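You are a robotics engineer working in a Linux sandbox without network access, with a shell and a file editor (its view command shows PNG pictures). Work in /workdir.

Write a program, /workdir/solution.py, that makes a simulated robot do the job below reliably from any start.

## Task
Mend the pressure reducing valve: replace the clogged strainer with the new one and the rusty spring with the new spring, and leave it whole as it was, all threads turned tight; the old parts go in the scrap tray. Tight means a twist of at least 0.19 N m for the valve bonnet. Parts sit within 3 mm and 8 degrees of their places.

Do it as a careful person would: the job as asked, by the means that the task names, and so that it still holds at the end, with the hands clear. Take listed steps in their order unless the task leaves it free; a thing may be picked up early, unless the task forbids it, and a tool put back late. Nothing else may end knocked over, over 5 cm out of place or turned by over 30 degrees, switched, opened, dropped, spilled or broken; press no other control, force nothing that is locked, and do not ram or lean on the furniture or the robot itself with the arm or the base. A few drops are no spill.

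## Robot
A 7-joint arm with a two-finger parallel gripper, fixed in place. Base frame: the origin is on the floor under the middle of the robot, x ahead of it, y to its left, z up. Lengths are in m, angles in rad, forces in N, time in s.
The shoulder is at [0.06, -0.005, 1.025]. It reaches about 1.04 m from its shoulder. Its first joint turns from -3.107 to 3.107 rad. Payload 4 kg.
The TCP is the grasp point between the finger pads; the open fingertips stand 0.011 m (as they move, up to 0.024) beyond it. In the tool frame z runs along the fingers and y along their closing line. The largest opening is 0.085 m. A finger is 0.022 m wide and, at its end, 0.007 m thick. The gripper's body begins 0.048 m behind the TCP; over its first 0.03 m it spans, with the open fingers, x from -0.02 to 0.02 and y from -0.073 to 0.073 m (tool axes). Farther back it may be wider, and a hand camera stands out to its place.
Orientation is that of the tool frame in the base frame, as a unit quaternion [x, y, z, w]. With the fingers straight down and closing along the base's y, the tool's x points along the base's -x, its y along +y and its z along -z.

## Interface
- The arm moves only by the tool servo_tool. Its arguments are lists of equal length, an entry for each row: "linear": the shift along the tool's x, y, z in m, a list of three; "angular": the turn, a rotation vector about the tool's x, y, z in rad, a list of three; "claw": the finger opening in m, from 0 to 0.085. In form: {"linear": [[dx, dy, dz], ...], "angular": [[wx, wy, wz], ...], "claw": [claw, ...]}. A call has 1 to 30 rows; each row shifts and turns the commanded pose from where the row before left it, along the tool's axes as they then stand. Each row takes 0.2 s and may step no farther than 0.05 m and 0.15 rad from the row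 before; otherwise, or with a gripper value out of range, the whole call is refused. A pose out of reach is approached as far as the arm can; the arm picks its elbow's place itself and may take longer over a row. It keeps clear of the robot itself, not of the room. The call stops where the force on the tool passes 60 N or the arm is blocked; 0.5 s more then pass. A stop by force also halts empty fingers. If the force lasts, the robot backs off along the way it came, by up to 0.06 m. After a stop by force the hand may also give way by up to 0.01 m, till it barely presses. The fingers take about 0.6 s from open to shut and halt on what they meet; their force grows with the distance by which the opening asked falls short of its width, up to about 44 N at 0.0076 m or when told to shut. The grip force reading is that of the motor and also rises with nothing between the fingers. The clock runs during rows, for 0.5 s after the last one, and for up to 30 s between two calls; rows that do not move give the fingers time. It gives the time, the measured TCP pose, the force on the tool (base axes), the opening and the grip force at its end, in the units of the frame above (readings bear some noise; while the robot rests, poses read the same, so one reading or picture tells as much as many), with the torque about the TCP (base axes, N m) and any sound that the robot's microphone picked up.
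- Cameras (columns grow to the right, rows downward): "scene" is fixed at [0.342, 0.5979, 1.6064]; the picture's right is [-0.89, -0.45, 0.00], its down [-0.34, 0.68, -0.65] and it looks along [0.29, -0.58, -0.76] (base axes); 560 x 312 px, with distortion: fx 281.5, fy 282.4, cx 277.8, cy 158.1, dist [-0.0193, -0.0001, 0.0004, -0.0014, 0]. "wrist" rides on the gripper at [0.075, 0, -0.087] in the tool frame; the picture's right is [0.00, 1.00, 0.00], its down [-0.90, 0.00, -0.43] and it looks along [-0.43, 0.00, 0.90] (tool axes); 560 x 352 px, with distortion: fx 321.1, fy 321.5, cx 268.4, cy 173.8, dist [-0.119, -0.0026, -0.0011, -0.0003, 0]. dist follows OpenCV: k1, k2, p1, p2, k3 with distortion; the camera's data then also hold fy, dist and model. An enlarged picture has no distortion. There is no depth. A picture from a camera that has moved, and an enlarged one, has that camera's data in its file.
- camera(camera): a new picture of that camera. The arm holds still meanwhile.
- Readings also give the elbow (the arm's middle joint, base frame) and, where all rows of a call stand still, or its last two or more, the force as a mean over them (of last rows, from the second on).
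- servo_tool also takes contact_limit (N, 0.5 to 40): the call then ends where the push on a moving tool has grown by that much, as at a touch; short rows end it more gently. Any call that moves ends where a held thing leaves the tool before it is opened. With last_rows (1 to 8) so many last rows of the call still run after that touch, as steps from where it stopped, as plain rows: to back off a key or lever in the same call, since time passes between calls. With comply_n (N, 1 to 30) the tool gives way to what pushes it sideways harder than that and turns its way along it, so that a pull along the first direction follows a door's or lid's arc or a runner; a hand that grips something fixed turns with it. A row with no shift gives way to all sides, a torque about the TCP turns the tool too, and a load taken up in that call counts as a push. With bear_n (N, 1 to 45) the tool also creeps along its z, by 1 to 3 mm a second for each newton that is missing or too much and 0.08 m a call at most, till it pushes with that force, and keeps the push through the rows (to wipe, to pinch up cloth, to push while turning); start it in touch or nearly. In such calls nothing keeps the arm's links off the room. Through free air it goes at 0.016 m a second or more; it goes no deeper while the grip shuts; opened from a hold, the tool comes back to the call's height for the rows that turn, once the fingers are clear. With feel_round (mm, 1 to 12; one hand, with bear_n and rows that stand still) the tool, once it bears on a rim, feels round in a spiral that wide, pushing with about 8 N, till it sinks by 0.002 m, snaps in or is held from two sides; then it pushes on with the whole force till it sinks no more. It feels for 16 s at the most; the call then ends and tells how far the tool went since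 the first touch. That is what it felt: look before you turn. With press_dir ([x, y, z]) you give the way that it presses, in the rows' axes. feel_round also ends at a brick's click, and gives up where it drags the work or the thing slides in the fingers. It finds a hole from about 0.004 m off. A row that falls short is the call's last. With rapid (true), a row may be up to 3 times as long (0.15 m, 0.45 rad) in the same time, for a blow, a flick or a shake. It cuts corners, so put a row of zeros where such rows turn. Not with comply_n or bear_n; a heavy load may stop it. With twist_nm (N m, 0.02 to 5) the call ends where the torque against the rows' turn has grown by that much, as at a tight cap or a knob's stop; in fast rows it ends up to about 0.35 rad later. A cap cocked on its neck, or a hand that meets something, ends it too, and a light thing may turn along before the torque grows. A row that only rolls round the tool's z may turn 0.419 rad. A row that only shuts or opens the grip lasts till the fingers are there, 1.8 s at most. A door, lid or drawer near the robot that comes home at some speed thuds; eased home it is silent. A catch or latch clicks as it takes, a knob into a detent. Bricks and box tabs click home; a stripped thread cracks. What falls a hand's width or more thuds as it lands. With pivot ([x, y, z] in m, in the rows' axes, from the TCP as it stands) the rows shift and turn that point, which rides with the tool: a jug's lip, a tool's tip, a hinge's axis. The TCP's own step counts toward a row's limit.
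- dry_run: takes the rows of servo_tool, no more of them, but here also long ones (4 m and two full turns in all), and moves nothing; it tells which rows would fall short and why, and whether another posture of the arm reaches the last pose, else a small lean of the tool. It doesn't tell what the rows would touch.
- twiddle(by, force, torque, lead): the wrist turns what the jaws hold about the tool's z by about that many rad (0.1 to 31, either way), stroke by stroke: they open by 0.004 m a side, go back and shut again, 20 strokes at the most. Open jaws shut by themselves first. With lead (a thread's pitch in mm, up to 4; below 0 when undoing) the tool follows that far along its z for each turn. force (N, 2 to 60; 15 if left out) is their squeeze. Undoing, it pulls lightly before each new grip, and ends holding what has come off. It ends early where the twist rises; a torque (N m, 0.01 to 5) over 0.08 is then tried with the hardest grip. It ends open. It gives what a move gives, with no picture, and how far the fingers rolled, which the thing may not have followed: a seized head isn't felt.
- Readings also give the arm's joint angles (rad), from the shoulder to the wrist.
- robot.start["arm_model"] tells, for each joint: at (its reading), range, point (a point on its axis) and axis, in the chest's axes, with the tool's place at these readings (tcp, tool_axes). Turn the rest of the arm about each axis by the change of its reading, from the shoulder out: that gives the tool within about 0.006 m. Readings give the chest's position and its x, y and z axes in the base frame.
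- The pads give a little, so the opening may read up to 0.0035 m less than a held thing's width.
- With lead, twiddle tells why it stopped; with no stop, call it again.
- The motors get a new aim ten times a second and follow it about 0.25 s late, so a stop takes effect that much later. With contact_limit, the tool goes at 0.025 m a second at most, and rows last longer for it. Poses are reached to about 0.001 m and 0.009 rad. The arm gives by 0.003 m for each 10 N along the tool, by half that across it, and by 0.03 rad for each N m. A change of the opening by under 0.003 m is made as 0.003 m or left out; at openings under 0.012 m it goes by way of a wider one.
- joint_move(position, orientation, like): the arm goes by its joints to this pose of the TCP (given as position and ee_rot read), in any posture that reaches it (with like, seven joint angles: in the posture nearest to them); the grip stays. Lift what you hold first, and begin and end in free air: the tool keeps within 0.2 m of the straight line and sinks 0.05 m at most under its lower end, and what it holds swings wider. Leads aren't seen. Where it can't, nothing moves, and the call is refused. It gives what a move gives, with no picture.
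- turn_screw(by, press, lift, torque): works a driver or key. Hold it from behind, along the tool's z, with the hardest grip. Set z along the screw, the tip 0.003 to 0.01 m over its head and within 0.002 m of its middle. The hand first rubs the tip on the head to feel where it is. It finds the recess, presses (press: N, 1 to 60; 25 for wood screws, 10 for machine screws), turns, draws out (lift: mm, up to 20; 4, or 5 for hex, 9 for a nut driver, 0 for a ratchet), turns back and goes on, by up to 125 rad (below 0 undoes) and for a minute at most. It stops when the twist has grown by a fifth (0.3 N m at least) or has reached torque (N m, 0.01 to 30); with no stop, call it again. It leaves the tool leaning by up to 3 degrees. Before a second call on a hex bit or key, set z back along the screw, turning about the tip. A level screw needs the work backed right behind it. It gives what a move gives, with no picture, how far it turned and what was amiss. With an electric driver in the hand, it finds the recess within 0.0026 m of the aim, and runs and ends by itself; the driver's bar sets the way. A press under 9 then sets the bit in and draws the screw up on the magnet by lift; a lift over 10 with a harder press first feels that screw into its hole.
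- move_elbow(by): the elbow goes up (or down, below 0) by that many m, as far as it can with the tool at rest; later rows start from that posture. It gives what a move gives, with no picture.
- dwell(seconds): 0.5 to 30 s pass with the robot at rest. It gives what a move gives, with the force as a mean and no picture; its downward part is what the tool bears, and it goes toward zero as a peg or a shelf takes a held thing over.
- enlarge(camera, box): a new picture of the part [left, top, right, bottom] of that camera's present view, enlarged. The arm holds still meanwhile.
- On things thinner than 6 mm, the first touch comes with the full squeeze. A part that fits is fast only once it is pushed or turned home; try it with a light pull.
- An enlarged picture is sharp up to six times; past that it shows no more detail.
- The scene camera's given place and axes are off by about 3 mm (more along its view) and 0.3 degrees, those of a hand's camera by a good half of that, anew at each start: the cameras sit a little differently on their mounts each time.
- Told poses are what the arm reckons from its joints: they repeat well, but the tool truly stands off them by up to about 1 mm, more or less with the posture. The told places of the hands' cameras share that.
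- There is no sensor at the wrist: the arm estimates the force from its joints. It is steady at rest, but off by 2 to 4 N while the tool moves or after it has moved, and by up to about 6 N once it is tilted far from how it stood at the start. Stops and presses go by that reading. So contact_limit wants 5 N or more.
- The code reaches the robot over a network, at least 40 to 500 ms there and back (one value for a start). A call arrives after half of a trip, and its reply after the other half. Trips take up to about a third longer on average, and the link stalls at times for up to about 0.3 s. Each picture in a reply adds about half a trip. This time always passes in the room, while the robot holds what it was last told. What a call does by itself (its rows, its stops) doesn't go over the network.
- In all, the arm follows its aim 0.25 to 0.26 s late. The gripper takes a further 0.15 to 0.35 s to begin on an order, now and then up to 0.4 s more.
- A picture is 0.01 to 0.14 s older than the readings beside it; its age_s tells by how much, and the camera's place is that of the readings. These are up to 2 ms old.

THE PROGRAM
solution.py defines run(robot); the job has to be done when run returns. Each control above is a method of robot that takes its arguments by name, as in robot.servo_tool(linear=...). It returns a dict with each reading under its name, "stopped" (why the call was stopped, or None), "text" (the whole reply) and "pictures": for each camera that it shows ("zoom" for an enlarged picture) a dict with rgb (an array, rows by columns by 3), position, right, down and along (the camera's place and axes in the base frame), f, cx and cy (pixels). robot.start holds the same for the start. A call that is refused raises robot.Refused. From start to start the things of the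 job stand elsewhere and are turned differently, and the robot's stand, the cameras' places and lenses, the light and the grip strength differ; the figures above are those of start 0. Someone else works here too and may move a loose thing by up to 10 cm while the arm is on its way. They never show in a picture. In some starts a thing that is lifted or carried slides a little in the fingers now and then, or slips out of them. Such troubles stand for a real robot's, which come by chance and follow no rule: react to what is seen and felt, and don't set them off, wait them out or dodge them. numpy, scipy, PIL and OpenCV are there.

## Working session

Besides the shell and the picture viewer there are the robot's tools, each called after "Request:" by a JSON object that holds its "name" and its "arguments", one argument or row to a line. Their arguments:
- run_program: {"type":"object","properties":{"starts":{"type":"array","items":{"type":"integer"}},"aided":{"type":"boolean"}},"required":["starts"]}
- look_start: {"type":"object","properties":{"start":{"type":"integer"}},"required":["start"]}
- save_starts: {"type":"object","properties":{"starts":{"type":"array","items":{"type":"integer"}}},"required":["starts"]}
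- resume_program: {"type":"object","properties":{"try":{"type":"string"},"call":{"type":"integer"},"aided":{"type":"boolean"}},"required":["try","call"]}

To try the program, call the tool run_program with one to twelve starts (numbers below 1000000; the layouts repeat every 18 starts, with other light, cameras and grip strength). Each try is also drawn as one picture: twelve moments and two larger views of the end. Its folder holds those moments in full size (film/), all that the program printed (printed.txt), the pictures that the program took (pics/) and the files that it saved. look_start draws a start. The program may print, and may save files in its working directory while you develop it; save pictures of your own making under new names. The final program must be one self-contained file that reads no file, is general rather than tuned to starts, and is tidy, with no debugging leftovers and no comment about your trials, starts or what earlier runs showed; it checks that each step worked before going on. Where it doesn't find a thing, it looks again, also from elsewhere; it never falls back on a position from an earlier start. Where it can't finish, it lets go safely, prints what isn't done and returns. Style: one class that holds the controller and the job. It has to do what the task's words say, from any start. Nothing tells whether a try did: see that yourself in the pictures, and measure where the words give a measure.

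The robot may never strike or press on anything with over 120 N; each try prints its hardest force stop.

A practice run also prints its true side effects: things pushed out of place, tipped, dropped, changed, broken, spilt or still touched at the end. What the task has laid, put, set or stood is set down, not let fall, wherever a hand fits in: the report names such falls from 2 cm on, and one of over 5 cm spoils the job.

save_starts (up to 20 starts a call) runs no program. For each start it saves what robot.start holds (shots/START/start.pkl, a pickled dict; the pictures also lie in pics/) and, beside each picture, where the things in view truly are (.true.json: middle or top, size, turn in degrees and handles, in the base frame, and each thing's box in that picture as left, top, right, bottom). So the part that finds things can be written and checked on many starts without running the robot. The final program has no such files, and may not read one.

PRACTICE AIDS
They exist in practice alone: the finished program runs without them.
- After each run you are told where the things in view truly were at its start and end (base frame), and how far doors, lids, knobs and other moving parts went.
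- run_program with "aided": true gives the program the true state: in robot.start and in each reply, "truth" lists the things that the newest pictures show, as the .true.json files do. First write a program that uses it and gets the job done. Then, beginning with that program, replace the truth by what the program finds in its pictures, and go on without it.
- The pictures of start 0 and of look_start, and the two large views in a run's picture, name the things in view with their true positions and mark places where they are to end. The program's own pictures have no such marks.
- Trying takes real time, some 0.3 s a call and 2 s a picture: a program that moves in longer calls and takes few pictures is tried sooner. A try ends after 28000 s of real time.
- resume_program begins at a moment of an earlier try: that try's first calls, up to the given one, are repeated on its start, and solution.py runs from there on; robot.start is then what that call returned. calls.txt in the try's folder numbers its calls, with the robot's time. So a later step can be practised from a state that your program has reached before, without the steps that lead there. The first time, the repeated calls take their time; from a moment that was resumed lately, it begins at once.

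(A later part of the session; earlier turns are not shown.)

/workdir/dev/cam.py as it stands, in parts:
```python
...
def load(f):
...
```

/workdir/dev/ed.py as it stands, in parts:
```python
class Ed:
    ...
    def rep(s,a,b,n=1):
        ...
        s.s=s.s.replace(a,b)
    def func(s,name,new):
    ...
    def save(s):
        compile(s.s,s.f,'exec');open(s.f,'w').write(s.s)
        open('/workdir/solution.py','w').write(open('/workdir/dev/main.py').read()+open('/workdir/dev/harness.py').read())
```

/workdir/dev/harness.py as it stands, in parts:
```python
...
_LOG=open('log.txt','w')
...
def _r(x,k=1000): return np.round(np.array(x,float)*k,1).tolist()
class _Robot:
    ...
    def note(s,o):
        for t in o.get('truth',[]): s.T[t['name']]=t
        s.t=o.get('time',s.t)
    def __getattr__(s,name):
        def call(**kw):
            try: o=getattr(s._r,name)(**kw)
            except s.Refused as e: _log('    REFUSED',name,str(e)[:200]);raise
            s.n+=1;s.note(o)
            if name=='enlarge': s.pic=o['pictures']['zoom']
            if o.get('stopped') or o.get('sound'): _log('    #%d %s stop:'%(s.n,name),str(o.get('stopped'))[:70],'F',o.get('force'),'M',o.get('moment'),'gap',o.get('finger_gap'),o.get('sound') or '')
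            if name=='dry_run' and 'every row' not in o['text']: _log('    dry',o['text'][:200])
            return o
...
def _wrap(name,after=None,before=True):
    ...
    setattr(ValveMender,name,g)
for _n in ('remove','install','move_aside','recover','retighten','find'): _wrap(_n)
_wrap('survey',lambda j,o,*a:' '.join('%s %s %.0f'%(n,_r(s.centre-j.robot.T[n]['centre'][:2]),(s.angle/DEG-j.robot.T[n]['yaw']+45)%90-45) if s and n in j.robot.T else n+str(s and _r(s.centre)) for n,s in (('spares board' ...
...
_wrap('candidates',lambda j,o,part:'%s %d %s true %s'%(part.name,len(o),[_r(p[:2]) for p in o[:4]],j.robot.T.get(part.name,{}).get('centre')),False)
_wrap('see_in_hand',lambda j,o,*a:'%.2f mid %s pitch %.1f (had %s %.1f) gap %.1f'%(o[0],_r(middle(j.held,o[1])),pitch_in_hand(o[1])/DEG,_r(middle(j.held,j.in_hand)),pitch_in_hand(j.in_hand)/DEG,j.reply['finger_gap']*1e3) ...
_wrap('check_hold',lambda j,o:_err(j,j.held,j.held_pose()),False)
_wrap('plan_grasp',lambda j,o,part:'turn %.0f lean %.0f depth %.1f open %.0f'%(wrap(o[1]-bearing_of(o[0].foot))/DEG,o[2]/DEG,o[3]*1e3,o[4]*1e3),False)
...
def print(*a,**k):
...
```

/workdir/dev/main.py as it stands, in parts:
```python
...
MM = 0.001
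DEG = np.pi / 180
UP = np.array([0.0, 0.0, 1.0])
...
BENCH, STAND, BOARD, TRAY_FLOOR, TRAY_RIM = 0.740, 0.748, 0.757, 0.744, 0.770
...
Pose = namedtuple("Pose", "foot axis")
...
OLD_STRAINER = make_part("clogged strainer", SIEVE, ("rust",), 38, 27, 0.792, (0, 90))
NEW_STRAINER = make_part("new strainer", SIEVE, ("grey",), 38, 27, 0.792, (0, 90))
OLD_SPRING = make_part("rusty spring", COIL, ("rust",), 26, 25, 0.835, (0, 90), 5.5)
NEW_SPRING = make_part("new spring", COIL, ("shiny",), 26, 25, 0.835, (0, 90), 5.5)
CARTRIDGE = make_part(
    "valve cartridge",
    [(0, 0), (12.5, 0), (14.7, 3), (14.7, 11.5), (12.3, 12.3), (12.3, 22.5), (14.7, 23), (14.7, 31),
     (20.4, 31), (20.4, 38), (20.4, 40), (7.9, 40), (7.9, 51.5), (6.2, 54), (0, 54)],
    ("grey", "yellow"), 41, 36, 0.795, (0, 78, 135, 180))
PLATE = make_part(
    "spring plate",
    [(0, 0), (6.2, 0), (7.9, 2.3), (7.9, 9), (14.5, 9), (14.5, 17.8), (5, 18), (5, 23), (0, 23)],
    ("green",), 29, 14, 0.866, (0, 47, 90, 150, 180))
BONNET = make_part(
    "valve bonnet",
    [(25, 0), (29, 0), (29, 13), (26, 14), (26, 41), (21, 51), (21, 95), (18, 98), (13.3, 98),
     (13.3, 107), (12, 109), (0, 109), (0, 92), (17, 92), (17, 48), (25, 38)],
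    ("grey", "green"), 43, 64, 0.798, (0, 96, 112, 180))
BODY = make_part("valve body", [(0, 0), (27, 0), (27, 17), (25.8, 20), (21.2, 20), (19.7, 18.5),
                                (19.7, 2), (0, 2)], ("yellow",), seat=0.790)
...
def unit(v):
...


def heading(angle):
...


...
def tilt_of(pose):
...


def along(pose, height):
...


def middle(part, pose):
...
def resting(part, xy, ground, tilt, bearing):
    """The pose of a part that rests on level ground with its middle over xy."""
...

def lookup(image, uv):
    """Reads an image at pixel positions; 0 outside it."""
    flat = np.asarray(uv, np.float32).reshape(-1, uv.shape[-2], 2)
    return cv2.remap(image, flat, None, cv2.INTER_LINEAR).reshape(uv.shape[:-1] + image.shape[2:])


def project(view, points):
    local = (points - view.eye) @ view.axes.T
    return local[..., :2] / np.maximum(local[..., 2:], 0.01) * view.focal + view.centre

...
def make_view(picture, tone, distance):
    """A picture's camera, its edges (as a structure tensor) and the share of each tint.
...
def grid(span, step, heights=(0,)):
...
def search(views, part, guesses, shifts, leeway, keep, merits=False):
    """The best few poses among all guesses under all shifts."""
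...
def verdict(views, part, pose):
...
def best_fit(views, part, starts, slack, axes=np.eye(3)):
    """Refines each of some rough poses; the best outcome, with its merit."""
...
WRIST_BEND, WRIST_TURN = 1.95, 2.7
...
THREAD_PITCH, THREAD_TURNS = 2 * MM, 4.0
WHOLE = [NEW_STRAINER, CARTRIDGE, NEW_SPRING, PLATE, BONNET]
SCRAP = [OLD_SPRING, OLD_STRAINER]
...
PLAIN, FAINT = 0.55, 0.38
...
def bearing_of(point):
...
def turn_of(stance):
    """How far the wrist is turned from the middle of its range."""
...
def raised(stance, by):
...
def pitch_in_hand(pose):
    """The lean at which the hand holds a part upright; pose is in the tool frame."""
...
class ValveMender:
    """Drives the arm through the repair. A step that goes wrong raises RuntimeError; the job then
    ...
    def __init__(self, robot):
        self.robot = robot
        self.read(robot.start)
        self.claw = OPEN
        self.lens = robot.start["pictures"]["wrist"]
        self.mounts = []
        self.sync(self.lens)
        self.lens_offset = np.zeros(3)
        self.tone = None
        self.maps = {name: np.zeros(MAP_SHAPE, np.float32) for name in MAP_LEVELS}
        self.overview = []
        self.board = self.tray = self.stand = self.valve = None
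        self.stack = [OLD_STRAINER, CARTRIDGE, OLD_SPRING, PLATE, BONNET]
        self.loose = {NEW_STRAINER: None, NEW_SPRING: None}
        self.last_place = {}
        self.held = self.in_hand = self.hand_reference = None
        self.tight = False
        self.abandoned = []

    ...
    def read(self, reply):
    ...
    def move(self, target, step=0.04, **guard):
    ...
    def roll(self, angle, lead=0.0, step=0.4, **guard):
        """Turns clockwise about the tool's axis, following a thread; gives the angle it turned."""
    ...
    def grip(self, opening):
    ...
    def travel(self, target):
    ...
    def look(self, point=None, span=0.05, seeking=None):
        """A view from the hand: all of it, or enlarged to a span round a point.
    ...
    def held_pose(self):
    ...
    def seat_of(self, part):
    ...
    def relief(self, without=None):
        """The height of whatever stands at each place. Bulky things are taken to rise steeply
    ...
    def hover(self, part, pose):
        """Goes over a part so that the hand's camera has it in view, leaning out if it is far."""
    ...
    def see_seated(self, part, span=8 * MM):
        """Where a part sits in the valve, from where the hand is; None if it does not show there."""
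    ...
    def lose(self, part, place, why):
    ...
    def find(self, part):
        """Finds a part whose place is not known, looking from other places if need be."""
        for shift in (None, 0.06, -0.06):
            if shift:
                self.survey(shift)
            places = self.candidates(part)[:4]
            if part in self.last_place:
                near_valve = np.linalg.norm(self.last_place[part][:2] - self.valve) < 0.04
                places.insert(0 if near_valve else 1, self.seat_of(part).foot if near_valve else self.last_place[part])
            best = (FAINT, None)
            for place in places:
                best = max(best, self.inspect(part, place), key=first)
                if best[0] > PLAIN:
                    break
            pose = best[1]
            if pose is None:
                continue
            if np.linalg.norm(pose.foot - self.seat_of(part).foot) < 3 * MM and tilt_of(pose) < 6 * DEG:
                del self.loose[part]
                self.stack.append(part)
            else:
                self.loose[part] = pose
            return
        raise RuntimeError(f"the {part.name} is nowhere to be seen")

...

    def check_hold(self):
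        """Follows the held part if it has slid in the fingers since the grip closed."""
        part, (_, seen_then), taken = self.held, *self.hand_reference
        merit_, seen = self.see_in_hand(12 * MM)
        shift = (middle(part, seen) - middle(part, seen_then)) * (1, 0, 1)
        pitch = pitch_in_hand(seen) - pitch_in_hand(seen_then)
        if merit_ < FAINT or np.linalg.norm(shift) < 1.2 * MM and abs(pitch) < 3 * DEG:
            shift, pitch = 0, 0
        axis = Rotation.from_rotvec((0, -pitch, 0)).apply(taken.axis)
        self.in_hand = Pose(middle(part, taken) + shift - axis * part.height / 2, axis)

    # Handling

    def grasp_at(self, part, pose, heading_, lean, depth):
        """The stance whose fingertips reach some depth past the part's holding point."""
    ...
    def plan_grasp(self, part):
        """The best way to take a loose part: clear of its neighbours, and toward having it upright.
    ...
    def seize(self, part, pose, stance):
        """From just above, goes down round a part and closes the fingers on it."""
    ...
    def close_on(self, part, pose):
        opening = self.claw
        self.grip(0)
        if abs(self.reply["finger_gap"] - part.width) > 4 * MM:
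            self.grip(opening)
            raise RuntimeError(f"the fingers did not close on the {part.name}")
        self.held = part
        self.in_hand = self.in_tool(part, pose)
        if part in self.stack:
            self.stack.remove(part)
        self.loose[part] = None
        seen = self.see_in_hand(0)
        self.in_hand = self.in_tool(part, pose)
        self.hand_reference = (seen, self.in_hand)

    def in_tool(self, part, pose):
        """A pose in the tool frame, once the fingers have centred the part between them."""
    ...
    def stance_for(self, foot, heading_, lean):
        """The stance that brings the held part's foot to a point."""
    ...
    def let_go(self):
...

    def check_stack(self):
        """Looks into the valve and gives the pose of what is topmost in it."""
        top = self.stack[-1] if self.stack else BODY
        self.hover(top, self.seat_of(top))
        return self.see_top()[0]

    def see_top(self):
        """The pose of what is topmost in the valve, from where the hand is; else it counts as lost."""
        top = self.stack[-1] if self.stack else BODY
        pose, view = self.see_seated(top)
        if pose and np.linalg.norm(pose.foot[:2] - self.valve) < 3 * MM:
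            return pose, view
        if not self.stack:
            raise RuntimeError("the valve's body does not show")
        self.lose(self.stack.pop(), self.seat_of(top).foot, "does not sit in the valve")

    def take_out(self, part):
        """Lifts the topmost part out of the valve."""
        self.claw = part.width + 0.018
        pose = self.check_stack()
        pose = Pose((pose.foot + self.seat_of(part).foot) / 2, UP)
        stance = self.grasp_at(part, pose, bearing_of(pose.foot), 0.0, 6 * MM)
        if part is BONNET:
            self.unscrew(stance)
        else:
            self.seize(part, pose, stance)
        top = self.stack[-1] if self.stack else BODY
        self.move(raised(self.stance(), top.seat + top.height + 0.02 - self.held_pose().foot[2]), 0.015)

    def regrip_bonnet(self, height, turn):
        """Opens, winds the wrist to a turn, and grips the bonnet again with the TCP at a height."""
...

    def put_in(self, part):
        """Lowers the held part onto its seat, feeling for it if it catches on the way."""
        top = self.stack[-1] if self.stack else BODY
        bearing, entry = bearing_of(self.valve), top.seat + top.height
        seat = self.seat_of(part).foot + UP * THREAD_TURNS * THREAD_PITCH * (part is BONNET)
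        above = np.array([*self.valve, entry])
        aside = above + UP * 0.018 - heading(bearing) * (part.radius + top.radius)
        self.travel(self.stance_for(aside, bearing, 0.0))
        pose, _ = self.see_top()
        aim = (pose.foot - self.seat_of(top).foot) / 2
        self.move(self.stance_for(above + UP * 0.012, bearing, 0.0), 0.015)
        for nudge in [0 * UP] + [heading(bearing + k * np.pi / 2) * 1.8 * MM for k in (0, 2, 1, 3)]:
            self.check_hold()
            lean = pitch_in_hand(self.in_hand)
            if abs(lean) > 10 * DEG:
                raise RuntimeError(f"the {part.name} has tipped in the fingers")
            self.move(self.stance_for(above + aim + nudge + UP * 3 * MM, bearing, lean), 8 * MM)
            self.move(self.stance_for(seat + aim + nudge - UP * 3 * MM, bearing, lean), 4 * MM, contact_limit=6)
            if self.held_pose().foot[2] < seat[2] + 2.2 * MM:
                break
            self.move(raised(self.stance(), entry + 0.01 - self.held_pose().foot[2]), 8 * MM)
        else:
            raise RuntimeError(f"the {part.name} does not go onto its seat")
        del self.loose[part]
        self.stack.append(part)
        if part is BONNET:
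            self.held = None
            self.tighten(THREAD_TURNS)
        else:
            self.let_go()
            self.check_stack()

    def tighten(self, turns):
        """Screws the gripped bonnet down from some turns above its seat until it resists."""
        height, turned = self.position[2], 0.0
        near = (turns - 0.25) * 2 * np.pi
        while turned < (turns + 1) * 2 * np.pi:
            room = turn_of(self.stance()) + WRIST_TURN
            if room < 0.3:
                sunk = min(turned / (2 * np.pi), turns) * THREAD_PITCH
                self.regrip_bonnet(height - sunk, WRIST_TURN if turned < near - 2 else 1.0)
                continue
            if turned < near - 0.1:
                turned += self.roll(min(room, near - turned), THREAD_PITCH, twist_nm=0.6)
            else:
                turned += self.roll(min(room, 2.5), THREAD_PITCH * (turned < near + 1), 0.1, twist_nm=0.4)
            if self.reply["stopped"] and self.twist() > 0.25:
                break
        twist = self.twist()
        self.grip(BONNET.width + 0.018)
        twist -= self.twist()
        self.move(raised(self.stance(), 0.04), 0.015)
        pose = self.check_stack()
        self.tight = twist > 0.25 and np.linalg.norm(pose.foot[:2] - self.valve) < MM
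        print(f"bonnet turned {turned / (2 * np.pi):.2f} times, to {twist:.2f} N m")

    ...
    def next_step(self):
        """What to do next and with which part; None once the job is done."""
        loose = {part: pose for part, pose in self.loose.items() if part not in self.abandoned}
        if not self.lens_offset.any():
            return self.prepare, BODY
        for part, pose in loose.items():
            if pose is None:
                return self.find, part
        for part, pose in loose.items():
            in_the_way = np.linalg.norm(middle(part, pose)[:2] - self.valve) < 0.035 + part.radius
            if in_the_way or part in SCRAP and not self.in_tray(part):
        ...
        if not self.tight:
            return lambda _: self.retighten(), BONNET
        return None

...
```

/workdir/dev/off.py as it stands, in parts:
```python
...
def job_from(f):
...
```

```bash
cd /workdir; ls runs/011_start2 runs/012_start2; tail -22 runs/011_start2/solution.py | cut -c1-220;  tail -22 runs/012_start2/solution.py | cut -c1-220; for r in 011 012; do for f in runs/${r}_start2/*.txt; do case $f in *calls*|*printed*) ;; *) echo $f; tail -60 $f | cut -c1-190;; esac; done; done
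```

```text
runs/011_start2:
calls.txt
film
film.png
log.txt
pics
printed.txt
solution.py

runs/012_start2:
calls.txt
film
film.png
log.txt
pics
printed.txt
solution.py
    return z
def put(b,xy,z,w,R,name):
    b.go([xy[0],xy[1],0.96],R);b.fine(np.array([xy[0],xy[1],z+0.02]),R)
    b.go([xy[0],xy[1],z-0.004],R,step=0.004,contact_limit=6);b.show('put '+name);b.truth(name)
    b.grip(w+0.02);b.go([xy[0],xy[1],0.96],R);b.truth(name)
def run(robot):
    b=B(robot);R=dn(np.pi);v=np.array([0.565,-0.16]);b.claw=0
    z0=b.pos()[2]
    b.last=robot.dwell(seconds=0.5);b.show('rest')
    b.last=robot.servo_tool(linear=[[0,0,0]],angular=[[0,0,0]],claw=[0]);b.show('rest')
    b.roll(b.room()[1]+0.15,0);b.show("backturn");b.truth('bonnet','scene')
    total=0
    for k in range(6):
        a=-(b.room()[1]+0.15) if False else b.room()[0]-0.15
        if a<1:
            b.grip(0.06);b.roll(b.room()[1]+0.15,0)
            b.fine(np.array([v[0],v[1],z0-total/2/np.pi*0.002]),dn(b.yaw()));b.grip(0);b.show('regrip')
            a=b.room()[0]-0.15
        y0=b.last['joint angles'][6]
        a=min(a,3.75*2*np.pi-total)
        if a<0.01: break
        b.roll(a,twist_nm=0.3);b.show('turn');total+=a;log(total/2/np.pi);b.truth('bonnet','scene')
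    z=ztip+tip(w)
    b.claw=w+0.02
    b.fine(np.array([xy[0],xy[1],z+0.035]),R);b.go([xy[0],xy[1],z],R,step=0.01,contact_limit=8);b.show('at '+name)
    b.fine(np.array([xy[0],xy[1],z]),R)
    b.grip(0);b.show('grip');b.truth(name)
    b.go(b.pos()+[0,0,0.05],step=0.01,contact_limit=15);b.show('lift');b.pic('held_'+name.replace(' ','_'),'wrist',[168,150,368,350]);b.truth(name)
    b.go([xy[0],xy[1],0.96],R)
    return z
def put(b,xy,z,w,R,name):
    b.go([xy[0],xy[1],0.96],R);b.fine(np.array([xy[0],xy[1],z+0.02]),R)
    b.go([xy[0],xy[1],z-0.004],R,step=0.004,contact_limit=6);b.show('put '+name);b.truth(name)
    b.grip(w+0.02);b.go([xy[0],xy[1],0.96],R);b.truth(name)
def run(robot):
    b=B(robot);R=dn(np.pi);v=np.array([0.565,-0.16]);b.claw=0
    b.roll(4.3);b.show('turn');b.truth('bonnet','scene')
    for k in range(14):
        b.last=robot.servo_tool(linear=[[0,0,0]]*4,angular=[[0,0,0.1]]+[[0,0,0]]*3,claw=[0]*4)
        T={t['name']:t for t in robot.camera(camera='scene')['truth']}
        log('yaw %.3f'%b.yaw(),b.last['joint angles'][6],b.last['moment'],b.last['force'],T['valve bonnet']['yaw'],T.get('reducing valve stand',{}).get('yaw'),[l for l in b.last['text'].split('\n') if 'sound' in l or 'he
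        if b.room()[0]<0.3:
            b.grip(0.06);b.roll(-2,0);b.fine(np.array([v[0],v[1],0.875]),dn(b.yaw()));b.grip(0);b.show('regrip')
    print(b.last['text'])
runs/011_start2/log.txt
rest t 455.9 p [0.5653, -0.1594, 0.8843] yaw -3.14 F [-1.5, -0.5, 0.2] M [-0.08, -0.15, 0.16] gap 0.0432 43.2  
rest t 456.8 p [0.5653, -0.1595, 0.8843] yaw -3.14 F [-1.4, -0.5, -0.4] M [-0.28, -0.17, 0.15] gap 0.0432 43.2  
backturn t 461.0 p [0.5658, -0.1591, 0.8858] yaw 0.18 F [1.8, -0.2, 1.9] M [0.35, 0.08, -0.69] gap 0.0432 43.7  
    valve bonnet [0.565, -0.159, 0.861] 97.0 0 [0.806, 0.915]
turn t 466.0 p [0.5633, -0.1603, 0.8847] yaw -2.27 F [0.2, -0.8, 0.9] M [0.23, 0.02, 0.17] gap 0.0429 42.8 stopped in row 8: the torque grew by the amount asked; the commanded pose is now th
0.9760972659825942
    valve bonnet [0.565, -0.159, 0.86] -43.0 0 [0.805, 0.914]
turn t 470.9 p [0.5662, -0.1599, 0.8834] yaw -0.73 F [4.1, -0.1, -2.8] M [-0.07, 0.18, 0.07] gap 0.0429 41.9  
1.7300142314089022
    valve bonnet [0.565, -0.159, 0.858] 46.0 0 [0.804, 0.913]
regrip t 485.5 p [0.5647, -0.1603, 0.8806] yaw -0.87 F [-0.3, 0.9, -1.1] M [0.1, -0.03, 0.06] gap 0.0432 44.5  
turn t 492.5 p [0.5657, -0.1596, 0.8786] yaw -0.73 F [0.3, 0.5, -0.1] M [0.29, -0.32, 0.12] gap 0.0432 44.2  
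2.7061114973914964
    valve bonnet [0.565, -0.159, 0.856] 54.0 0 [0.802, 0.911]
regrip t 506.0 p [0.5647, -0.1603, 0.8791] yaw -0.88 F [1.0, -0.2, -0.3] M [0.08, 0.19, 0.16] gap 0.0442 44.3  
turn t 511.7 p [0.5661, -0.1597, 0.877] yaw -0.72 F [-3.7, 1.2, -0.8] M [0.21, -0.28, 0.07] gap 0.0442 44.2  
3.6822087633740903
    valve bonnet [0.565, -0.159, 0.854] 63.0 0 [0.8, 0.909]
regrip t 521.5 p [0.5648, -0.1597, 0.8762] yaw -0.88 F [-0.3, -0.1, 0.0] M [0.19, -0.02, 0.15] gap 0.0435 44.7  
turn t 522.6 p [0.5646, -0.1598, 0.8761] yaw -1.30 F [1.6, 1.1, -0.1] M [-0.21, 0.3, 0.05] gap 0.0435 44.6  
3.7499999999999996
    valve bonnet [0.565, -0.159, 0.854] 39.0 0 [0.8, 0.909]
runs/012_start2/log.txt
turn t 526.7 p [0.5654, -0.1585, 0.8746] yaw 0.68 F [-0.3, 1.4, 0.4] M [0.45, 0.1, 0.09] gap 0.0432 44.4  
    valve bonnet [0.565, -0.159, 0.853] 153.0 0 [0.798, 0.907]
yaw 0.582 -1.599 [0.24, 0.07, 0.01] [0.6, 3.5, -0.6] 147.0 -89.0 []
yaw 0.478 -1.695 [0.16, -0.33, 0.03] [-1.1, 3.5, -0.7] 141.0 -89.0 []
yaw 0.384 -1.78 [-0.03, 0.24, 0.12] [2.3, 4.9, 2.0] 136.0 -89.0 []
yaw 0.283 -1.873 [0.25, 0.02, 0.1] [3.7, 1.0, 0.6] 130.0 -89.0 []
yaw 0.180 -1.969 [0.53, 0.25, 0.04] [5.4, 0.6, 2.0] 124.0 -89.0 []
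yaw 0.086 -2.054 [0.22, -0.39, 0.12] [1.3, 2.9, 1.4] 119.0 -89.0 []
yaw -0.016 -2.15 [0.33, -0.14, 0.18] [2.5, 0.9, 0.6] 113.0 -89.0 []
yaw -0.116 -2.234 [0.11, -0.01, 0.26] [3.3, 2.4, 0.9] 107.0 -89.0 []
yaw -0.210 -2.323 [0.49, -0.05, 0.33] [3.4, -0.6, -2.4] 102.0 -89.0 []
yaw -0.311 -2.414 [0.25, -0.19, 0.37] [2.1, 0.0, -0.3] 97.0 -89.0 []
yaw -0.411 -2.508 [0.31, -0.07, 0.24] [3.0, 0.1, -0.4] 94.0 -89.0 []
yaw -0.483 -2.574 [0.11, -0.15, 1.18] [5.1, -1.1, 0.4] 94.0 -89.0 []
yaw -0.588 -2.679 [-0.19, 0.22, 0.99] [3.4, 2.5, -2.0] 94.0 -89.0 []
yaw -0.694 -2.779 [0.3, 0.13, 0.76] [0.3, 1.5, -0.9] 94.0 -89.0 []
```

```bash
cd /workdir/dev; python - <<'EOF'
from ed import Ed
e=Ed()
e.func('lookup','''
def lookup(image, uv):
    """Reads an image at pixel positions; 0 outside it."""
    count = uv.size // 2
    flat = np.zeros((count // 256 + 1, 256, 2), np.float32)
    flat.reshape(-1, 2)[:count] = uv.reshape(-1, 2)
    values = cv2.remap(image, flat, None, cv2.INTER_LINEAR).reshape(-1, *image.shape[2:])
    return values[:count].reshape(uv.shape[:-1] + image.shape[2:])
''')
e.func('tighten','''
    def tighten(self, turns):
        """Screws the gripped bonnet down from some turns above its seat; the last bit goes by feel."""
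        height, turned, twists = self.position[2], 0.0, [0.0]
        snug, wary = (turns - 0.2) * 2 * np.pi, 0.0
        while not self.tight and turned < (turns + 1) * 2 * np.pi:
            room = turn_of(self.stance()) + WRIST_TURN
            if room < 0.2:
                self.regrip_bonnet(height - min(turned / (2 * np.pi), turns) * THREAD_PITCH, WRIST_TURN)
            elif wary <= turned < snug - 0.1:
                turned += self.roll(min(room, snug - turned), THREAD_PITCH, twist_nm=0.6)
                wary = turned + 0.5 * bool(self.reply["stopped"])
            else:
                turned += self.roll(0.1 if twists[-1] < 0.17 else 0.04, THREAD_PITCH)
                twists.append(self.reply["moment"][2])
                self.tight = twists[-1] > FIRM_TWIST or len(twists) > 15 and np.median(twists[-15:]) > LEAST_TWIST
        print(f"The bonnet was turned {turned / (2 * np.pi):.2f} times, up to {max(twists):.2f} N m.")
        self.grip(BONNET.width + 0.018)
        self.check_stack()
''')
e.func('twist','')
e.rep('''WHOLE = [''','''FIRM_TWIST, LEAST_TWIST = 0.5, 0.28
WHOLE = [''')
e.func('check_stack','''
    def check_stack(self):
        top = self.topmost()
        self.hover(top, self.seat_of(top))
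        self.see_top()

    def topmost(self):
        return self.stack[-1] if self.stack else BODY
''')
e.func('see_top','''
    def see_top(self):
        """Follows the valve's axis by what is topmost in it; a part that does not sit there is lost."""
        top = self.topmost()
        pose, _ = self.see_seated(top)
        if pose is None and top is BODY:
            raise RuntimeError("the valve's body does not show")
        if pose is None or top is not BODY and np.linalg.norm(pose.foot[:2] - self.valve) > 3 * MM:
            self.lose(self.stack.pop(), self.seat_of(top).foot, "does not sit in the valve")
        self.valve = self.valve + 0.7 * (pose.foot[:2] - self.valve)
''')
e.rep('''        pose = self.check_stack()
        pose = Pose((pose.foot + self.seat_of(part).foot) / 2, UP)
''','''        self.check_stack()
        pose = self.seat_of(part)
''')
e.rep('''            self.seize(part, pose, stance)
        top = self.stack[-1] if self.stack else BODY
''','''            self.seize(part, pose, stance)
        top = self.topmost()
''')
e.func('put_in','''
    def put_in(self, part):
        """Lowers the held part onto its seat, feeling for it if it catches on the way."""
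        top, bearing = self.topmost(), bearing_of(self.valve)
        entry = top.seat + top.height
        aside = np.array([*self.valve, entry + 0.018]) - heading(bearing) * (part.radius + top.radius)
        self.travel(self.stance_for(aside, bearing, 0.0))
        self.see_top()
        above = np.array([*self.valve, entry])
        seat = self.seat_of(part).foot + UP * THREAD_TURNS * THREAD_PITCH * (part is BONNET)
        self.move(self.stance_for(above + UP * 0.012, bearing, 0.0), 0.015)
        for nudge in [0 * UP] + [heading(bearing + k * np.pi / 2) * 1.8 * MM for k in (0, 2, 1, 3)]:
            self.check_hold()
            lean = pitch_in_hand(self.in_hand)
            if abs(lean) > 10 * DEG:
                raise RuntimeError(f"the {part.name} has tipped in the fingers")
            self.move(self.stance_for(above + nudge + UP * 3 * MM, bearing, lean), 8 * MM)
            self.move(self.stance_for(seat + nudge - UP * 3 * MM, bearing, lean), 4 * MM, contact_limit=6)
            if self.held_pose().foot[2] < seat[2] + 2.2 * MM:
                break
            self.move(raised(self.stance(), entry + 0.01 - self.held_pose().foot[2]), 8 * MM)
        else:
            raise RuntimeError(f"the {part.name} does not go onto its seat")
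        del self.loose[part]
        self.stack.append(part)
        if part is BONNET:
            self.held = None
            self.tighten(THREAD_TURNS)
        else:
            self.let_go()
            self.check_stack()
''')
e.func('retighten','''
    def retighten(self, part):
        self.claw = part.width + 0.018
        self.check_stack()
        stance = self.grasp_at(part, self.seat_of(part), bearing_of(self.valve), 0.0, 6 * MM)
        self.move(stance, 8 * MM, contact_limit=8)
        self.regrip_bonnet(stance.position[2], WRIST_TURN)
        self.tighten(0.0)
''')
e.rep("return lambda _: self.retighten(), BONNET","return self.retighten, BONNET")
e.rep('''            if np.linalg.norm(pose.foot - self.seat_of(part).foot) < 3 * MM and tilt_of(pose) < 6 * DEG:
                del self.loose[part]
''','''            off = pose.foot - self.seat_of(part).foot
            if np.linalg.norm(off[:2]) < 0.012 and abs(off[2]) < 2.5 * MM and tilt_of(pose) < 6 * DEG:
                self.valve = pose.foot[:2]
                del self.loose[part]
''')
e.func('see_in_hand','''
    def see_in_hand(self, pose, span):
        """How the held part shows near a pose in the tool frame: as that pose has it, shifted, and
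        shifted and turned; for each the merit and the pose."""
        part = self.held
        view = self.look(middle(part, self.held_pose()), part.radius + part.height / 4 + 0.02, part)
        view.eye, view.axes = (view.eye - self.position) @ self.axes, view.axes @ self.axes
        shifts = grid(span, 2 * MM)[:, (0, 2, 1)]
        axes = [Rotation.from_rotvec((0, turn * DEG, 0)).apply(pose.axis) for turn in range(-42, 43, 7)]
        guesses = [Pose(along(pose, part.hold) - axis * part.hold, axis) for axis in axes]
        return [(verdict([view], part, pose), pose)] + [
            best_fit([view], part, search([view], part, starts, shifts, 1.2 * MM, 3), (5, 0.5, 5, 0.1, turn, 0.1))
            for starts, turn in (([pose], 0.1), (guesses, 10))]
''')
e.func('check_hold','''
    def check_hold(self):
        """Follows the held part if it plainly has slid or turned in the fingers."""
        part = self.held
        options = self.see_in_hand(self.shown_in_hand, 12 * MM)
        merit_, seen = options[np.argmax([score - doubt for (score, _), doubt in zip(options, (0, 0.05, 0.14))])]
        if merit_ > FAINT:
            shift = (middle(part, seen) - middle(part, self.shown_in_hand)) * (1, 0, 1)
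            axis = unit(seen.axis * (1, 0, 1))
            self.in_hand = Pose(middle(part, self.in_hand) + shift - axis * part.height / 2, axis)
            self.shown_in_hand = seen
''')
e.rep('''        seen = self.see_in_hand(0)
        self.in_hand = self.in_tool(part, pose)
        self.hand_reference = (seen, self.in_hand)
''','''        _, self.shown_in_hand = self.see_in_hand(self.in_hand, 0)[1]
        self.in_hand = self.in_tool(part, pose)
''')
e.rep("self.held = self.in_hand = self.hand_reference = None","self.held = self.in_hand = self.shown_in_hand = None")
s=open('harness.py').read()
import re
s=re.sub(r"_wrap\('twist'.*\n","",s)
s=re.sub(r"_wrap\('see_in_hand'.*\n","""_wrap('see_in_hand',lambda j,o,*a:' | '.join('%.2f %s %.0f'%(m,_r(middle(j.held,p)[::2]),pitch_in_hand(p)/DEG) for m,p in o)+' true %s gap %.1f'%(_th(j),j.reply['finger_gap']*1e3),False)
def _th(j):
    t=j.robot.T.get(j.held.name)
    return t and (_r(((t['centre']-j.position)@j.axes)[::2]),t['tilt'])
""",s)
s=s.replace("""str(o.get('stopped'))[:70],'F',o.get('force'),'M',o.get('moment'),'gap',o.get('finger_gap'),o.get('sound') or '')""",
"""str(o.get('stopped'))[11:45],'F',o.get('force'),'M',o.get('moment'),'z',o.get('position',[0]*3)[2],s.job and s.job.held and ('foot est %.1f'%(1e3*(o['position'][2]+s.job.held_pose().foot[2]-s.job.position[2])),s.T.get(s.job.held.name,{}).get('foot_top_z')),o.get('sound') or '')""")
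s+='''_roll=ValveMender.roll
def _rl(j,angle,*a,**k):
    o=_roll(j,angle,*a,**k)
    if 0<angle<0.11: _LOG.write(' %.2f/%s'%(j.reply['moment'][2],j.robot.T['valve bonnet']['yaw']))
    return o
ValveMender.roll=_rl
_wrap('tighten',lambda j,o,*a:'grip %s %s stand %s'%(j.robot.gf,j.robot.T['valve bonnet'],j.robot.T.get('reducing valve stand',{}).get('yaw')),False)
'''
s=s.replace("s.t=o.get('time',s.t)","s.t=o.get('time',s.t);s.gf=max(getattr(s,'gf',0) if 'gf' in s.__dict__ else 0,o.get('grip_force',0))")
s=s.replace("j.robot.T['valve bonnet']['yaw']","j.robot.T.get('valve bonnet',{}).get('yaw')").replace("j.robot.T['valve bonnet'],","j.robot.T.get('valve bonnet'),")
open('harness.py','w').write(s)
e.save()
EOF
cat > /workdir/dev/lg.sh <<'EOF'
#!/bin/bash
# compact view of logs
for d in "$@"; do echo "=== $d"; grep -E "^!!|short|REFUSED|Traceback|Error|tighten|stop:|^#|cpu" $d/log.txt | cut -c1-${W:-190}; done
EOF
chmod +x lg.sh
```

```text
(no output)
```

Request:
{"name": "run_program", "arguments": {
  "starts": [2,13],
  "aided": true
}}

```text
start 2: the program ran to its end; ended at 573 s after 346 calls; force stops 0; side effects: none; picture: runs/025_start2/film.png
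truly, at the start (base frame, m): new strainer middle [0.533, 0.127, 0.774], turned 102.0 degrees; new spring middle [0.47, 0.041, 0.777], turned 146.0 degrees; valve bonnet middle [0.565, -0.16, 0.853], turned -90.0 degrees; scrap top [0.575, 0.308, 0.744], turned -69.0 degrees; scrap tray middle [0.575, 0.308, 0.755], turned -69.0 degrees; spares board middle [0.57, 0.091, 0.748], turned -87.0 degrees
truly, at the end (base frame, m): valve bonnet middle [0.565, -0.16, 0.853], turned -155.0 degrees; clogged strainer middle [0.585, 0.286, 0.761], turned -31.0 degrees; rusty spring middle [0.537, 0.271, 0.764], turned -42.0 degrees; scrap top [0.575, 0.308, 0.744], turned -69.0 degrees; spares board middle [0.57, 0.091, 0.748], turned -87.0 degrees; reducing valve stand middle [0.565, -0.16, 0.775], turned -90.0 degrees
296 s: the new strainer does not go onto its seat
The bonnet was turned 4.01 times, up to 0.95 N m.
The valve is mended.

start 13: the program ran to its end; ended at 497 s after 215 calls; force stops 0; side effects: none; picture: runs/025_start13/film.png
truly, at the start (base frame, m): new strainer middle [0.476, 0.104, 0.774], turned -11.0 degrees; new spring middle [0.415, 0.13, 0.777], turned -16.0 degrees; valve bonnet middle [0.515, -0.16, 0.853], turned -90.0 degrees; scrap top [0.471, 0.29, 0.744], turned -91.0 degrees; reducing valve stand middle [0.515, -0.16, 0.775], turned -90.0 degrees
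truly, at the end (base frame, m): new strainer middle [0.476, 0.104, 0.774], turned -11.0 degrees; valve cartridge middle [0.649, -0.265, 0.767], turned -95.0 degrees; new spring middle [0.415, 0.13, 0.777], turned -16.0 degrees; spring plate middle [0.648, -0.058, 0.751], turned -76.0 degrees; valve bonnet middle [0.648, -0.162, 0.794], turned -151.0 degrees; clogged strainer middle [0.52, 0.306, 0.761], turned -37.0 degrees; rusty spring middle [0.488, 0.267, 0.764], turned -39.0 degrees; scrap top [0.471, 0.29, 0.744], turned -91.0 degrees; spares board middle [0.523, 0.087, 0.748], turned -85.0 degrees; reducing valve stand middle [0.515, -0.16, 0.775], turned -90.0 degrees; reducing valve leaflet middle [0.796, 0.123, 0.873], turned -81.0 degrees
224 s: the rusty spring slipped out of the fingers
350 s: the fingers cannot get at the new strainer
376 s: the fingers cannot get at the new strainer
400 s: the fingers cannot get at the new strainer
424 s: the fingers cannot get at the new strainer
447 s: the fingers cannot get at the new strainer
470 s: the fingers cannot get at the new strainer
494 s: the fingers cannot get at the new strainer
Not done: the new strainer is not in the valve; the valve cartridge is not in the valve; the new spring is not in the valve; the spring plate is not in the valve; the valve bonnet is not in the valve; the bonnet is not tightened
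```

```bash
cd /workdir; sed -n '/install new strainer/,$p' runs/025_start2/log.txt | grep -v -E "watch: (new|valve cart|spring)|check_hold|plan_" | cut -c1-420 | head -70; echo; sed -n '/remove rusty/,/remove valve cart/p' runs/025_start13/log.txt | cut -c1-190
```

```text
#137 t257 install new strainer
  #145 see_in_hand: 0.48 [-0.3, 26.2] -0 | 0.49 [-0.5, 26.6] -0 | 0.49 [-0.9, 27.1] 1 true ([0.9, 26.2], 0) gap 37.8
  #148 watch: valve body 0.74 [564.0, -160.0, 790.0]
  #150 see_in_hand: 0.41 [-0.5, 26.6] -0 | 0.55 [-0.3, 22.2] -0 | 0.55 [-0.4, 22.2] 0 true ([0.9, 21.8], 0) gap 37.1
    #152 servo_tool stop: row 7: the force on the tool chang F [-2.0, 0.5, 1.1] M [-0.03, -0.2, 0.06] z 0.8336 ('foot est 794.9', [0.794, 0.829]) 
  #154 see_in_hand: 0.55 [-0.3, 22.2] -0 | 0.55 [-0.1, 22.0] -0 | 0.53 [-0.7, 22.5] -7 true ([1.2, 21.8], 0) gap 37.1
    #156 servo_tool stop: row 3: the force on the tool chang F [-0.2, -1.1, -1.5] M [0.05, 0.02, 0.01] z 0.8486 ('foot est 809.9', [0.81, 0.844]) 
  #158 see_in_hand: 0.56 [-0.3, 22.2] -0 | 0.55 [-0.2, 22.0] -0 | 0.51 [-11.5, 26.4] 46 true ([0.9, 21.9], 1) gap 37.1
    #160 servo_tool stop: row 7: the force on the tool chang F [1.3, 0.1, -0.5] M [-0.02, 0.19, -0.08] z 0.8334 ('foot est 794.7', [0.794, 0.829]) 
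  #162 see_in_hand: 0.55 [-0.3, 22.2] -0 | 0.55 [-0.2, 22.0] -0 | 0.55 [-0.6, 22.5] -6 true ([1.4, 21.8], 0) gap 37.1
    #164 servo_tool stop: row 6: the force on the tool chang F [-1.8, -1.8, 0.1] M [0.02, 0.14, -0.03] z 0.8335 ('foot est 794.8', [0.798, 0.832]) 
  #166 see_in_hand: 0.30 [-0.3, 22.2] -0 | 0.57 [-0.5, 14.7] -0 | 0.57 [-0.5, 14.6] -0 true ([1.5, 14.7], 0) gap 37.1
    #168 servo_tool stop: row 3: the force on the tool chang F [0.7, -0.7, -0.5] M [0.17, 0.29, 0.07] z 0.8413 ('foot est 810.1', [0.81, 0.844]) 
!! 296 s: the new strainer does not go onto its seat
#169 t296 recover
  #172 see_in_hand: 0.57 [-0.5, 14.7] -0 | 0.57 [-0.7, 14.7] -0 | 0.57 [-0.7, 14.7] -0 true ([0.0, 14.6], 0) gap 37.1
    #175 servo_tool stop: row 5: the force on the tool chang F [-2.1, 0.7, 0.9] M [-0.06, -0.42, 0.17] z 0.7717 ('foot est 740.5', [0.74, 0.774]) 
  let_go at [624.4, -334.1, 757.5] tilt 0 err [-1.6, 0.9, 0.5] truetilt 1 F [-2.1, 0.7, 0.9]
  #190 survey: spares board [2.3, -1.0] 0 scrap tray [-0.5, 2.0] -1 reducing valve stand [1.8, 1.5] -0
#190 t333 install new strainer
  #198 see_in_hand: 0.67 [0.6, 27.1] 0 | 0.68 [0.3, 26.7] 0 | 0.69 [0.3, 26.7] 0 true ([1.1, 27.2], 0) gap 37.1
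  #201 watch: valve body 0.75 [564.7, -159.9, 790.0]
  #203 see_in_hand: 0.57 [0.3, 26.7] 0 | 0.57 [-0.2, 27.3] 0 | 0.55 [-0.4, 27.4] 1 true ([1.2, 26.6], 0) gap 37.1
  let_go at [564.8, -159.7, 808.7] tilt 0 err [-0.2, 0.3, -0.3] truetilt 0 F [-0.8, 0.3, 4.0]
#209 t360 install valve cartridge
  #217 see_in_hand: 0.73 [0.0, 26.1] 0 | 0.75 [0.8, 24.3] 0 | 0.78 [-0.9, 25.4] 4 true ([0.2, 26.2], 0) gap 41.6
  #222 see_in_hand: 0.77 [0.8, 24.3] 0 | 0.77 [0.4, 24.6] 0 | 0.77 [-0.9, 24.9] 4 true ([0.4, 26.2], 0) gap 41.6
  let_go at [565.1, -160.1, 821.9] tilt 0 err [-0.9, -0.1, -0.1] truetilt 0 F [0.7, -1.2, 2.7]
#228 t385 install new spring
  #236 see_in_hand: 0.73 [-0.3, 22.9] 0 | 0.74 [-0.3, 22.6] 0 | 0.76 [-0.7, 22.1] 8 true ([1.6, 22.9], 0) gap 25.3
  #241 see_in_hand: 0.75 [-0.3, 22.6] 0 | 0.75 [0.5, 21.9] 0 | 0.75 [-2.8, 23.8] 9 true ([1.1, 22.6], 1) gap 25.3
  let_go at [566.2, -160.6, 855.0] tilt 0 err [-0.8, 0.4, -0.0] truetilt 0 F [-0.8, -0.9, 3.3]
#247 t408 install spring plate
  #255 see_in_hand: 0.72 [-0.1, 20.2] -0 | 0.74 [1.3, 18.0] -0 | 0.74 [0.9, 18.4] 1 true ([0.8, 19.6], 1) gap 30.1
  #260 see_in_hand: 0.51 [1.3, 18.0] -0 | 0.74 [0.7, 21.1] -0 | 0.74 [0.6, 21.3] 1 true ([0.9, 22.0], 0) gap 28.8
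  let_go at [566.5, -161.5, 876.8] tilt 0 err [-1.5, 0.5, -0.2] truetilt 0 F [-1.8, -1.0, 4.7]
#266 t430 install valve bonnet
  #269 watch: valve bonnet 0.79 at [699.5, -181.9, 794.5] tilt 0 err [0.5, 0.1, 0.5] truetilt 0
  #271 watch: valve bonnet 0.68 at [699.5, -181.8, 794.5] tilt 0 err [0.5, 0.2, 0.5] truetilt 0
  #274 see_in_hand: 0.48 [-0.5, 26.3] -0 | 0.53 [0.4, 23.7] -0 | 0.52 [0.2, 24.0] -0 true ([-0.9, 25.9], 0) gap 44.2
  #279 see_in_hand: 0.51 [0.4, 23.7] -0 | 0.52 [0.2, 23.9] -0 | 0.51 [0.2, 24.2] -1 true ([-0.3, 26.5], 1) gap 44.2
    #281 servo_tool stop: row 23: the force on the tool chan F [1.1, 0.8, -0.7] M [-0.2, 0.18, 0.08] z 0.8907 ('foot est 809.8', [0.81, 0.919]) 
  #283 see_in_hand: 0.50 [0.4, 23.7] -0 | 0.50 [0.2, 24.0] -0 | 0.50 [0.1, 24.3] -1 true ([-0.4, 26.6], 0) gap 44.2
    #285 servo_tool stop: row 21: the force on the tool chan F [1.9, 0.8, 0.1] M [0.03, 0.28, 0.12] z 0.9024 ('foot est 821.5', [0.821, 0.931]) 
  #287 see_in_hand: 0.48 [0.4, 23.7] -0 | 0.51 [0.1, 24.5] -0 | 0.50 [0.2, 24.3] -0 true ([-0.7, 26.3], 1) gap 44.2
    #289 servo_tool stop: row 23: the force on the tool chan F [-1.1, 4.0, 0.7] M [-0.11, -0.02, 0.09] z 0.8867 ('foot est 805.8', [0.806, 0.915]) 
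 0.20/-89.0 0.23/-92.0 0.22/-94.0 0.25/-96.0 0.04/-98.0 0.11/-104.0 0.00/-110.0 0.13/-115.0 0.10/-121.0 0.15/-127.0 0.21/-133.0 0.20/-135.0 0.22/-137.0 0.30/-139.0 0.25/-141.0 0.27/-144.0 0.35/-146.0 0.39/-148.0 0.27/-150.0 0.20/-153.0 0.14/-155.0 0.95/-155.0!! The bonnet was turned 4.01 times, up to 0.95 N m.
  #344 watch: valve bonnet 0.70 at [564.9, -159.8, 852.5] tilt 0 err [-0.1, 0.2, -0.5] truetilt 0
  #344 tighten: grip 45.5 {'name': 'valve bonnet', 'centre': [0.565, -0.16, 0.853], 'size': [0.058, 0.058, 0.109], 'yaw': -155.0, 'tilt': 0, 'foot_top_z': [0.798, 0.907]} stand -90.0
!! The valve is mended.
cpu 49.863542326
END new strainer [0.565, -0.16, 0.809] 0
END new spring [0.567, -0.161, 0.855] 0
END valve bonnet [0.565, -0.16, 0.853] 0
END scrap tray [0.575, 0.308, 0.755] 0
END spares board [0.57, 0.091, 0.748] 0
END reducing valve stand [0.565, -0.16, 0.775] 0
END reducing valve leaflet [0.835, 0.075, 0.873] 0
END valve cartridge [0.566, -0.16, 0.822] 0
END clogged strainer [0.585, 0.286, 0.761] 0
END rusty spring [0.537, 0.271, 0.764] 0
END spring plate [0.567, -0.162, 0.877] 0

#89 t213 remove rusty spring
  #91 watch: rusty spring 0.82 at [514.8, -161.0, 855.0] tilt 0 err [-0.2, -1.0, -0.0] truetilt 0
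  #94 see_in_hand: 0.74 [0.0, 23.1] 0 | 0.75 [-0.2, 23.6] 0 | 0.75 [-0.1, 23.6] 0 true ([-0.0, 23.2], 0) gap 25.2
    #95 servo_tool stop: row 3: the held thing left the too F [-0.2, -1.0, -0.5] M [0.28, 0.02, -0.16] z 0.9128 ('foot est 869.6', [0.835, 0.875]) 
!! 224 s: the rusty spring slipped out of the fingers
#95 t224 recover
  #106 survey: spares board [1.0, 0.0] 0 scrap tray [-1.7, 2.3] 0 reducing valve stand [-1.2, 0.0] 0
#106 t251 find rusty spring
  #106 candidates: rusty spring 2 [[650.0, -657.0], [458.0, -653.0]] true [0.514, -0.16, 0.855]
  #110 inspect: rusty spring near [514.8, -161.0] 0.87 at [512.8, -160.7, 853.9] tilt 2 err [-1.2, -0.7, -1.1] truetilt 0 cpu 7
#110 t261 remove rusty spring
  #112 watch: rusty spring 0.83 at [514.2, -161.2, 855.0] tilt 0 err [0.2, -1.2, -0.0] truetilt 0
  #115 see_in_hand: 0.73 [0.4, 23.6] -0 | 0.75 [0.6, 24.0] -0 | 0.75 [0.6, 24.2] -0 true ([1.2, 23.7], 0) gap 24.7
  #116 plan_spot: [488.0, 266.0] turn 0 lean -0
  #119 see_in_hand: 0.72 [0.6, 24.0] -0 | 0.72 [0.3, 24.4] -0 | 0.72 [-0.0, 25.0] -1 true ([1.1, 23.4], 0) gap 24.7
  #119 check_hold: at [489.1, 266.1, 804.7] tilt 0 err [0.1, -0.9, -0.3] truetilt 0
  #119 plan_spot: [488.0, 266.0] turn 0 lean -0
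    #122 servo_tool stop: row 4: the force on the tool chang F [0.0, 0.1, 2.4] M [-0.01, 0.01, 0.07] z 0.7878 ('foot est 744.1', [0.744, 0.784]) 
  let_go at [488.4, 266.6, 764.1] tilt 0 err [0.4, -0.4, 0.1] truetilt 1 F [0.0, 0.1, 2.4]
  #126 watch: rusty spring 0.82 at [488.2, 266.5, 764.0] tilt 0 err [0.2, -0.5, -0.0] truetilt 0
#126 t295 remove valve cartridge
```

```bash
cd /workdir; sed -n '/install new strainer/,$p' runs/025_start13/log.txt | head -8 | cut -c1-200; grep -E "survey|inspect" runs/025_start13/log.txt | cut -c1-200 | head -8; cat >> dev/harness.py <<'EOF'
def _plain(x):
    if isinstance(x,Part): return ('Part',x.name)
    if isinstance(x,(Pose,Slab)): return (type(x).__name__,)+tuple(x)
    if isinstance(x,dict): return {_plain(k):_plain(v) for k,v in x.items()}
    if isinstance(x,list): return [_plain(v) for v in x]
    return x
_ND=[0]
def _dump(j,tag):
    d={k:_plain(v) for k,v in j.__dict__.items() if k not in('robot','overview','lens','reply','maps')}
    d['maps']={k:(v*255).astype('u1') for k,v in j.maps.items()};d['reply']={k:v for k,v in j.reply.items() if k!='pictures'};d['lens']=dict(j.lens)
    import gzip;_pk.dump(d,gzip.open('state_%s.pkl.gz'%tag,'wb'))
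_recover=ValveMender.recover
def _rc(j,*a):
    if _ND[0]<4: _ND[0]+=1;_dump(j,j.robot.n)
    return _recover(j,*a)
ValveMender.recover=_rc
EOF
cat >> dev/off.py <<'EOF'
PARTS={p.name:p for p in (OLD_STRAINER,NEW_STRAINER,OLD_SPRING,NEW_SPRING,CARTRIDGE,PLATE,BONNET,BODY)}
def unplain(x):
    if isinstance(x,tuple) and x and isinstance(x[0],str):
        return PARTS[x[1]] if x[0]=='Part' else getattr(S,x[0])(*x[1:])
    if isinstance(x,dict): return {unplain(k):unplain(v) for k,v in x.items()}
    if isinstance(x,list): return [unplain(v) for v in x]
    return x
def job_state(f):
    import gzip;d=pickle.load(gzip.open(f));j=ValveMender.__new__(ValveMender);j.__dict__.update({k:unplain(v) for k,v in d.items()})
    j.maps={k:v.astype(np.float32)/255 for k,v in j.maps.items()};j.can_travel=lambda *a:True;return j
def map_img(j):
    C=dict(bench=(60,110,80),yellow=(240,200,60),grey=(200,200,220),green=(0,255,0),red=(255,0,0),rust=(120,60,0))
    a=sum(j.maps[k][...,None]*np.array(c) for k,c in C.items()).clip(0,255).astype('u1');r=j.relief()
    b=cv2.applyColorMap(((r-.72)/.25*255).clip(0,255).astype('u1'),cv2.COLORMAP_TURBO)[...,::-1]
    return np.vstack([a[::-1,::-1],b[::-1,::-1]])
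def load_views(run):
    V=pickle.load(open(run+'/views.pkl','rb'))
    for e in V: e['pic']['rgb']=cv2.imdecode(e['pic']['rgb'],1)
    return V
def view_of(e):
    v=make_view(e['pic'],e['tone'],e['pic']['f']/e['scale']);v.eye=e['eye'].copy()
    v.clear=np.unpackbits(e['clear'])[:v.clear.size].reshape(v.clear.shape).astype(np.float32);return v
EOF
cd dev; cat > t7.py <<'EOF'
from off import *
j,T,pics=job_from('../runs/019_start13/data.pkl')
j.loose={NEW_STRAINER:resting(NEW_STRAINER,np.array([.476,.104]),BOARD,0,0),NEW_SPRING:resting(NEW_SPRING,np.array([.415,.13]),BOARD,0,0)}
j.can_travel=lambda *a:True
Image.fromarray(map_img(j)).save('a.png')
print(j.plan_grasp(NEW_STRAINER))
EOF
python t7.py
```

```text
#158 t350 install new strainer
!! 350 s: the fingers cannot get at the new strainer
#158 t350 recover
  #169 survey: spares board [1.8, 0.0] -0 scrap tray [-0.2, 1.5] 0 reducing valve stand [-1.2, 0.0] 0
#169 t376 install new strainer
!! 376 s: the fingers cannot get at the new strainer
#169 t376 recover
  #178 survey: spares board [-0.5, -0.7] 0 scrap tray [-1.0, 1.5] 0 reducing valve stand [-1.2, 0.0] 0
  #10 survey: spares board [0.2, 0.0] 0 scrap tray [0.5, 2.3] 0 reducing valve stand [-1.2, 0.0] 0
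  #22 inspect: new strainer near [825.0, 326.0] 0.62 at [831.2, 319.5, 754.8] tilt 83 err [355.2, 215.5, -19.2] truetilt 0
  #26 inspect: new spring near [411.0, 130.0] 0.76 at [413.8, 128.9, 777.0] tilt 0 err [-1.2, -1.1, 0.0] truetilt 0
  #106 survey: spares board [1.0, 0.0] 0 scrap tray [-1.7, 2.3] 0 reducing valve stand [-1.2, 0.0] 0
  #110 inspect: rusty spring near [514.8, -161.0] 0.87 at [512.8, -160.7, 853.9] tilt 2 err [-1.2, -0.7, -1.1] truetilt 0 cpu 7
  #169 survey: spares board [1.8, 0.0] -0 scrap tray [-0.2, 1.5] 0 reducing valve stand [-1.2, 0.0] 0
  #178 survey: spares board [-0.5, -0.7] 0 scrap tray [-1.0, 1.5] 0 reducing valve stand [-1.2, 0.0] 0
  #187 survey: spares board [0.2, 0.0] 0 scrap tray [-1.0, 2.3] 0 reducing valve stand [-1.2, 0.0] 0Traceback (most recent call last):
  File "/workdir/dev/main.py", line 720, in swing
    self.read(self.robot.joint_move(
              ^^^^^^^^^^^^^^^^^^^^^
AttributeError: 'Fake' object has no attribute 'joint_move'

During handling of the above exception, another exception occurred:

Traceback (most recent call last):
  File "/workdir/dev/t7.py", line 2, in <module>
    j,T,pics=job_from('../runs/019_start13/data.pkl')
             ~~~~~~~~^^^^^^^^^^^^^^^^^^^^^^^^^^^^^^^^
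  File "/workdir/dev/off.py", line 19, in job_from
    j.survey()
    ~~~~~~~~^^
  File "/workdir/dev/main.py", line 789, in survey
    self.swing(Stance(np.array([x - abs(shift), y + shift, 1.14]), 0.0, CAMERA_LEAN))
    ~~~~~~~~~~^^^^^^^^^^^^^^^^^^^^^^^^^^^^^^^^^^^^^^^^^^^^^^^^^^^^^^^^^^^^^^^^^^^^^^^
  File "/workdir/dev/main.py", line 725, in swing
    self.move(target)
    ~~~~~~~~~^^^^^^^^
  File "/workdir/dev/main.py", line 655, in move
    return self.follow(between(self.stance(), target, step, 0.13), **guard)
           ~~~~~~~~~~~^^^^^^^^^^^^^^^^^^^^^^^^^^^^^^^^^^^^^^^^^^^^^^^^^^^^^
  File "/workdir/dev/main.py", line 652, in follow
    return all(self.servo(**self.rows(stances[k:k + 30]), **guard) for k in range(0, len(stances), 30))
  File "/workdir/dev/main.py", line 652, in <genexpr>
    return all(self.servo(**self.rows(stances[k:k + 30]), **guard) for k in range(0, len(stances), 30))
               ~~~~~~~~~~^^^^^^^^^^^^^^^^^^^^^^^^^^^^^^^^^^^^^^^^^
  File "/workdir/dev/main.py", line 643, in servo
    self.read(self.robot.servo_tool(**rows))
              ^^^^^^^^^^^^^^^^^^^^^
AttributeError: 'Fake' object has no attribute 'servo_tool'
```

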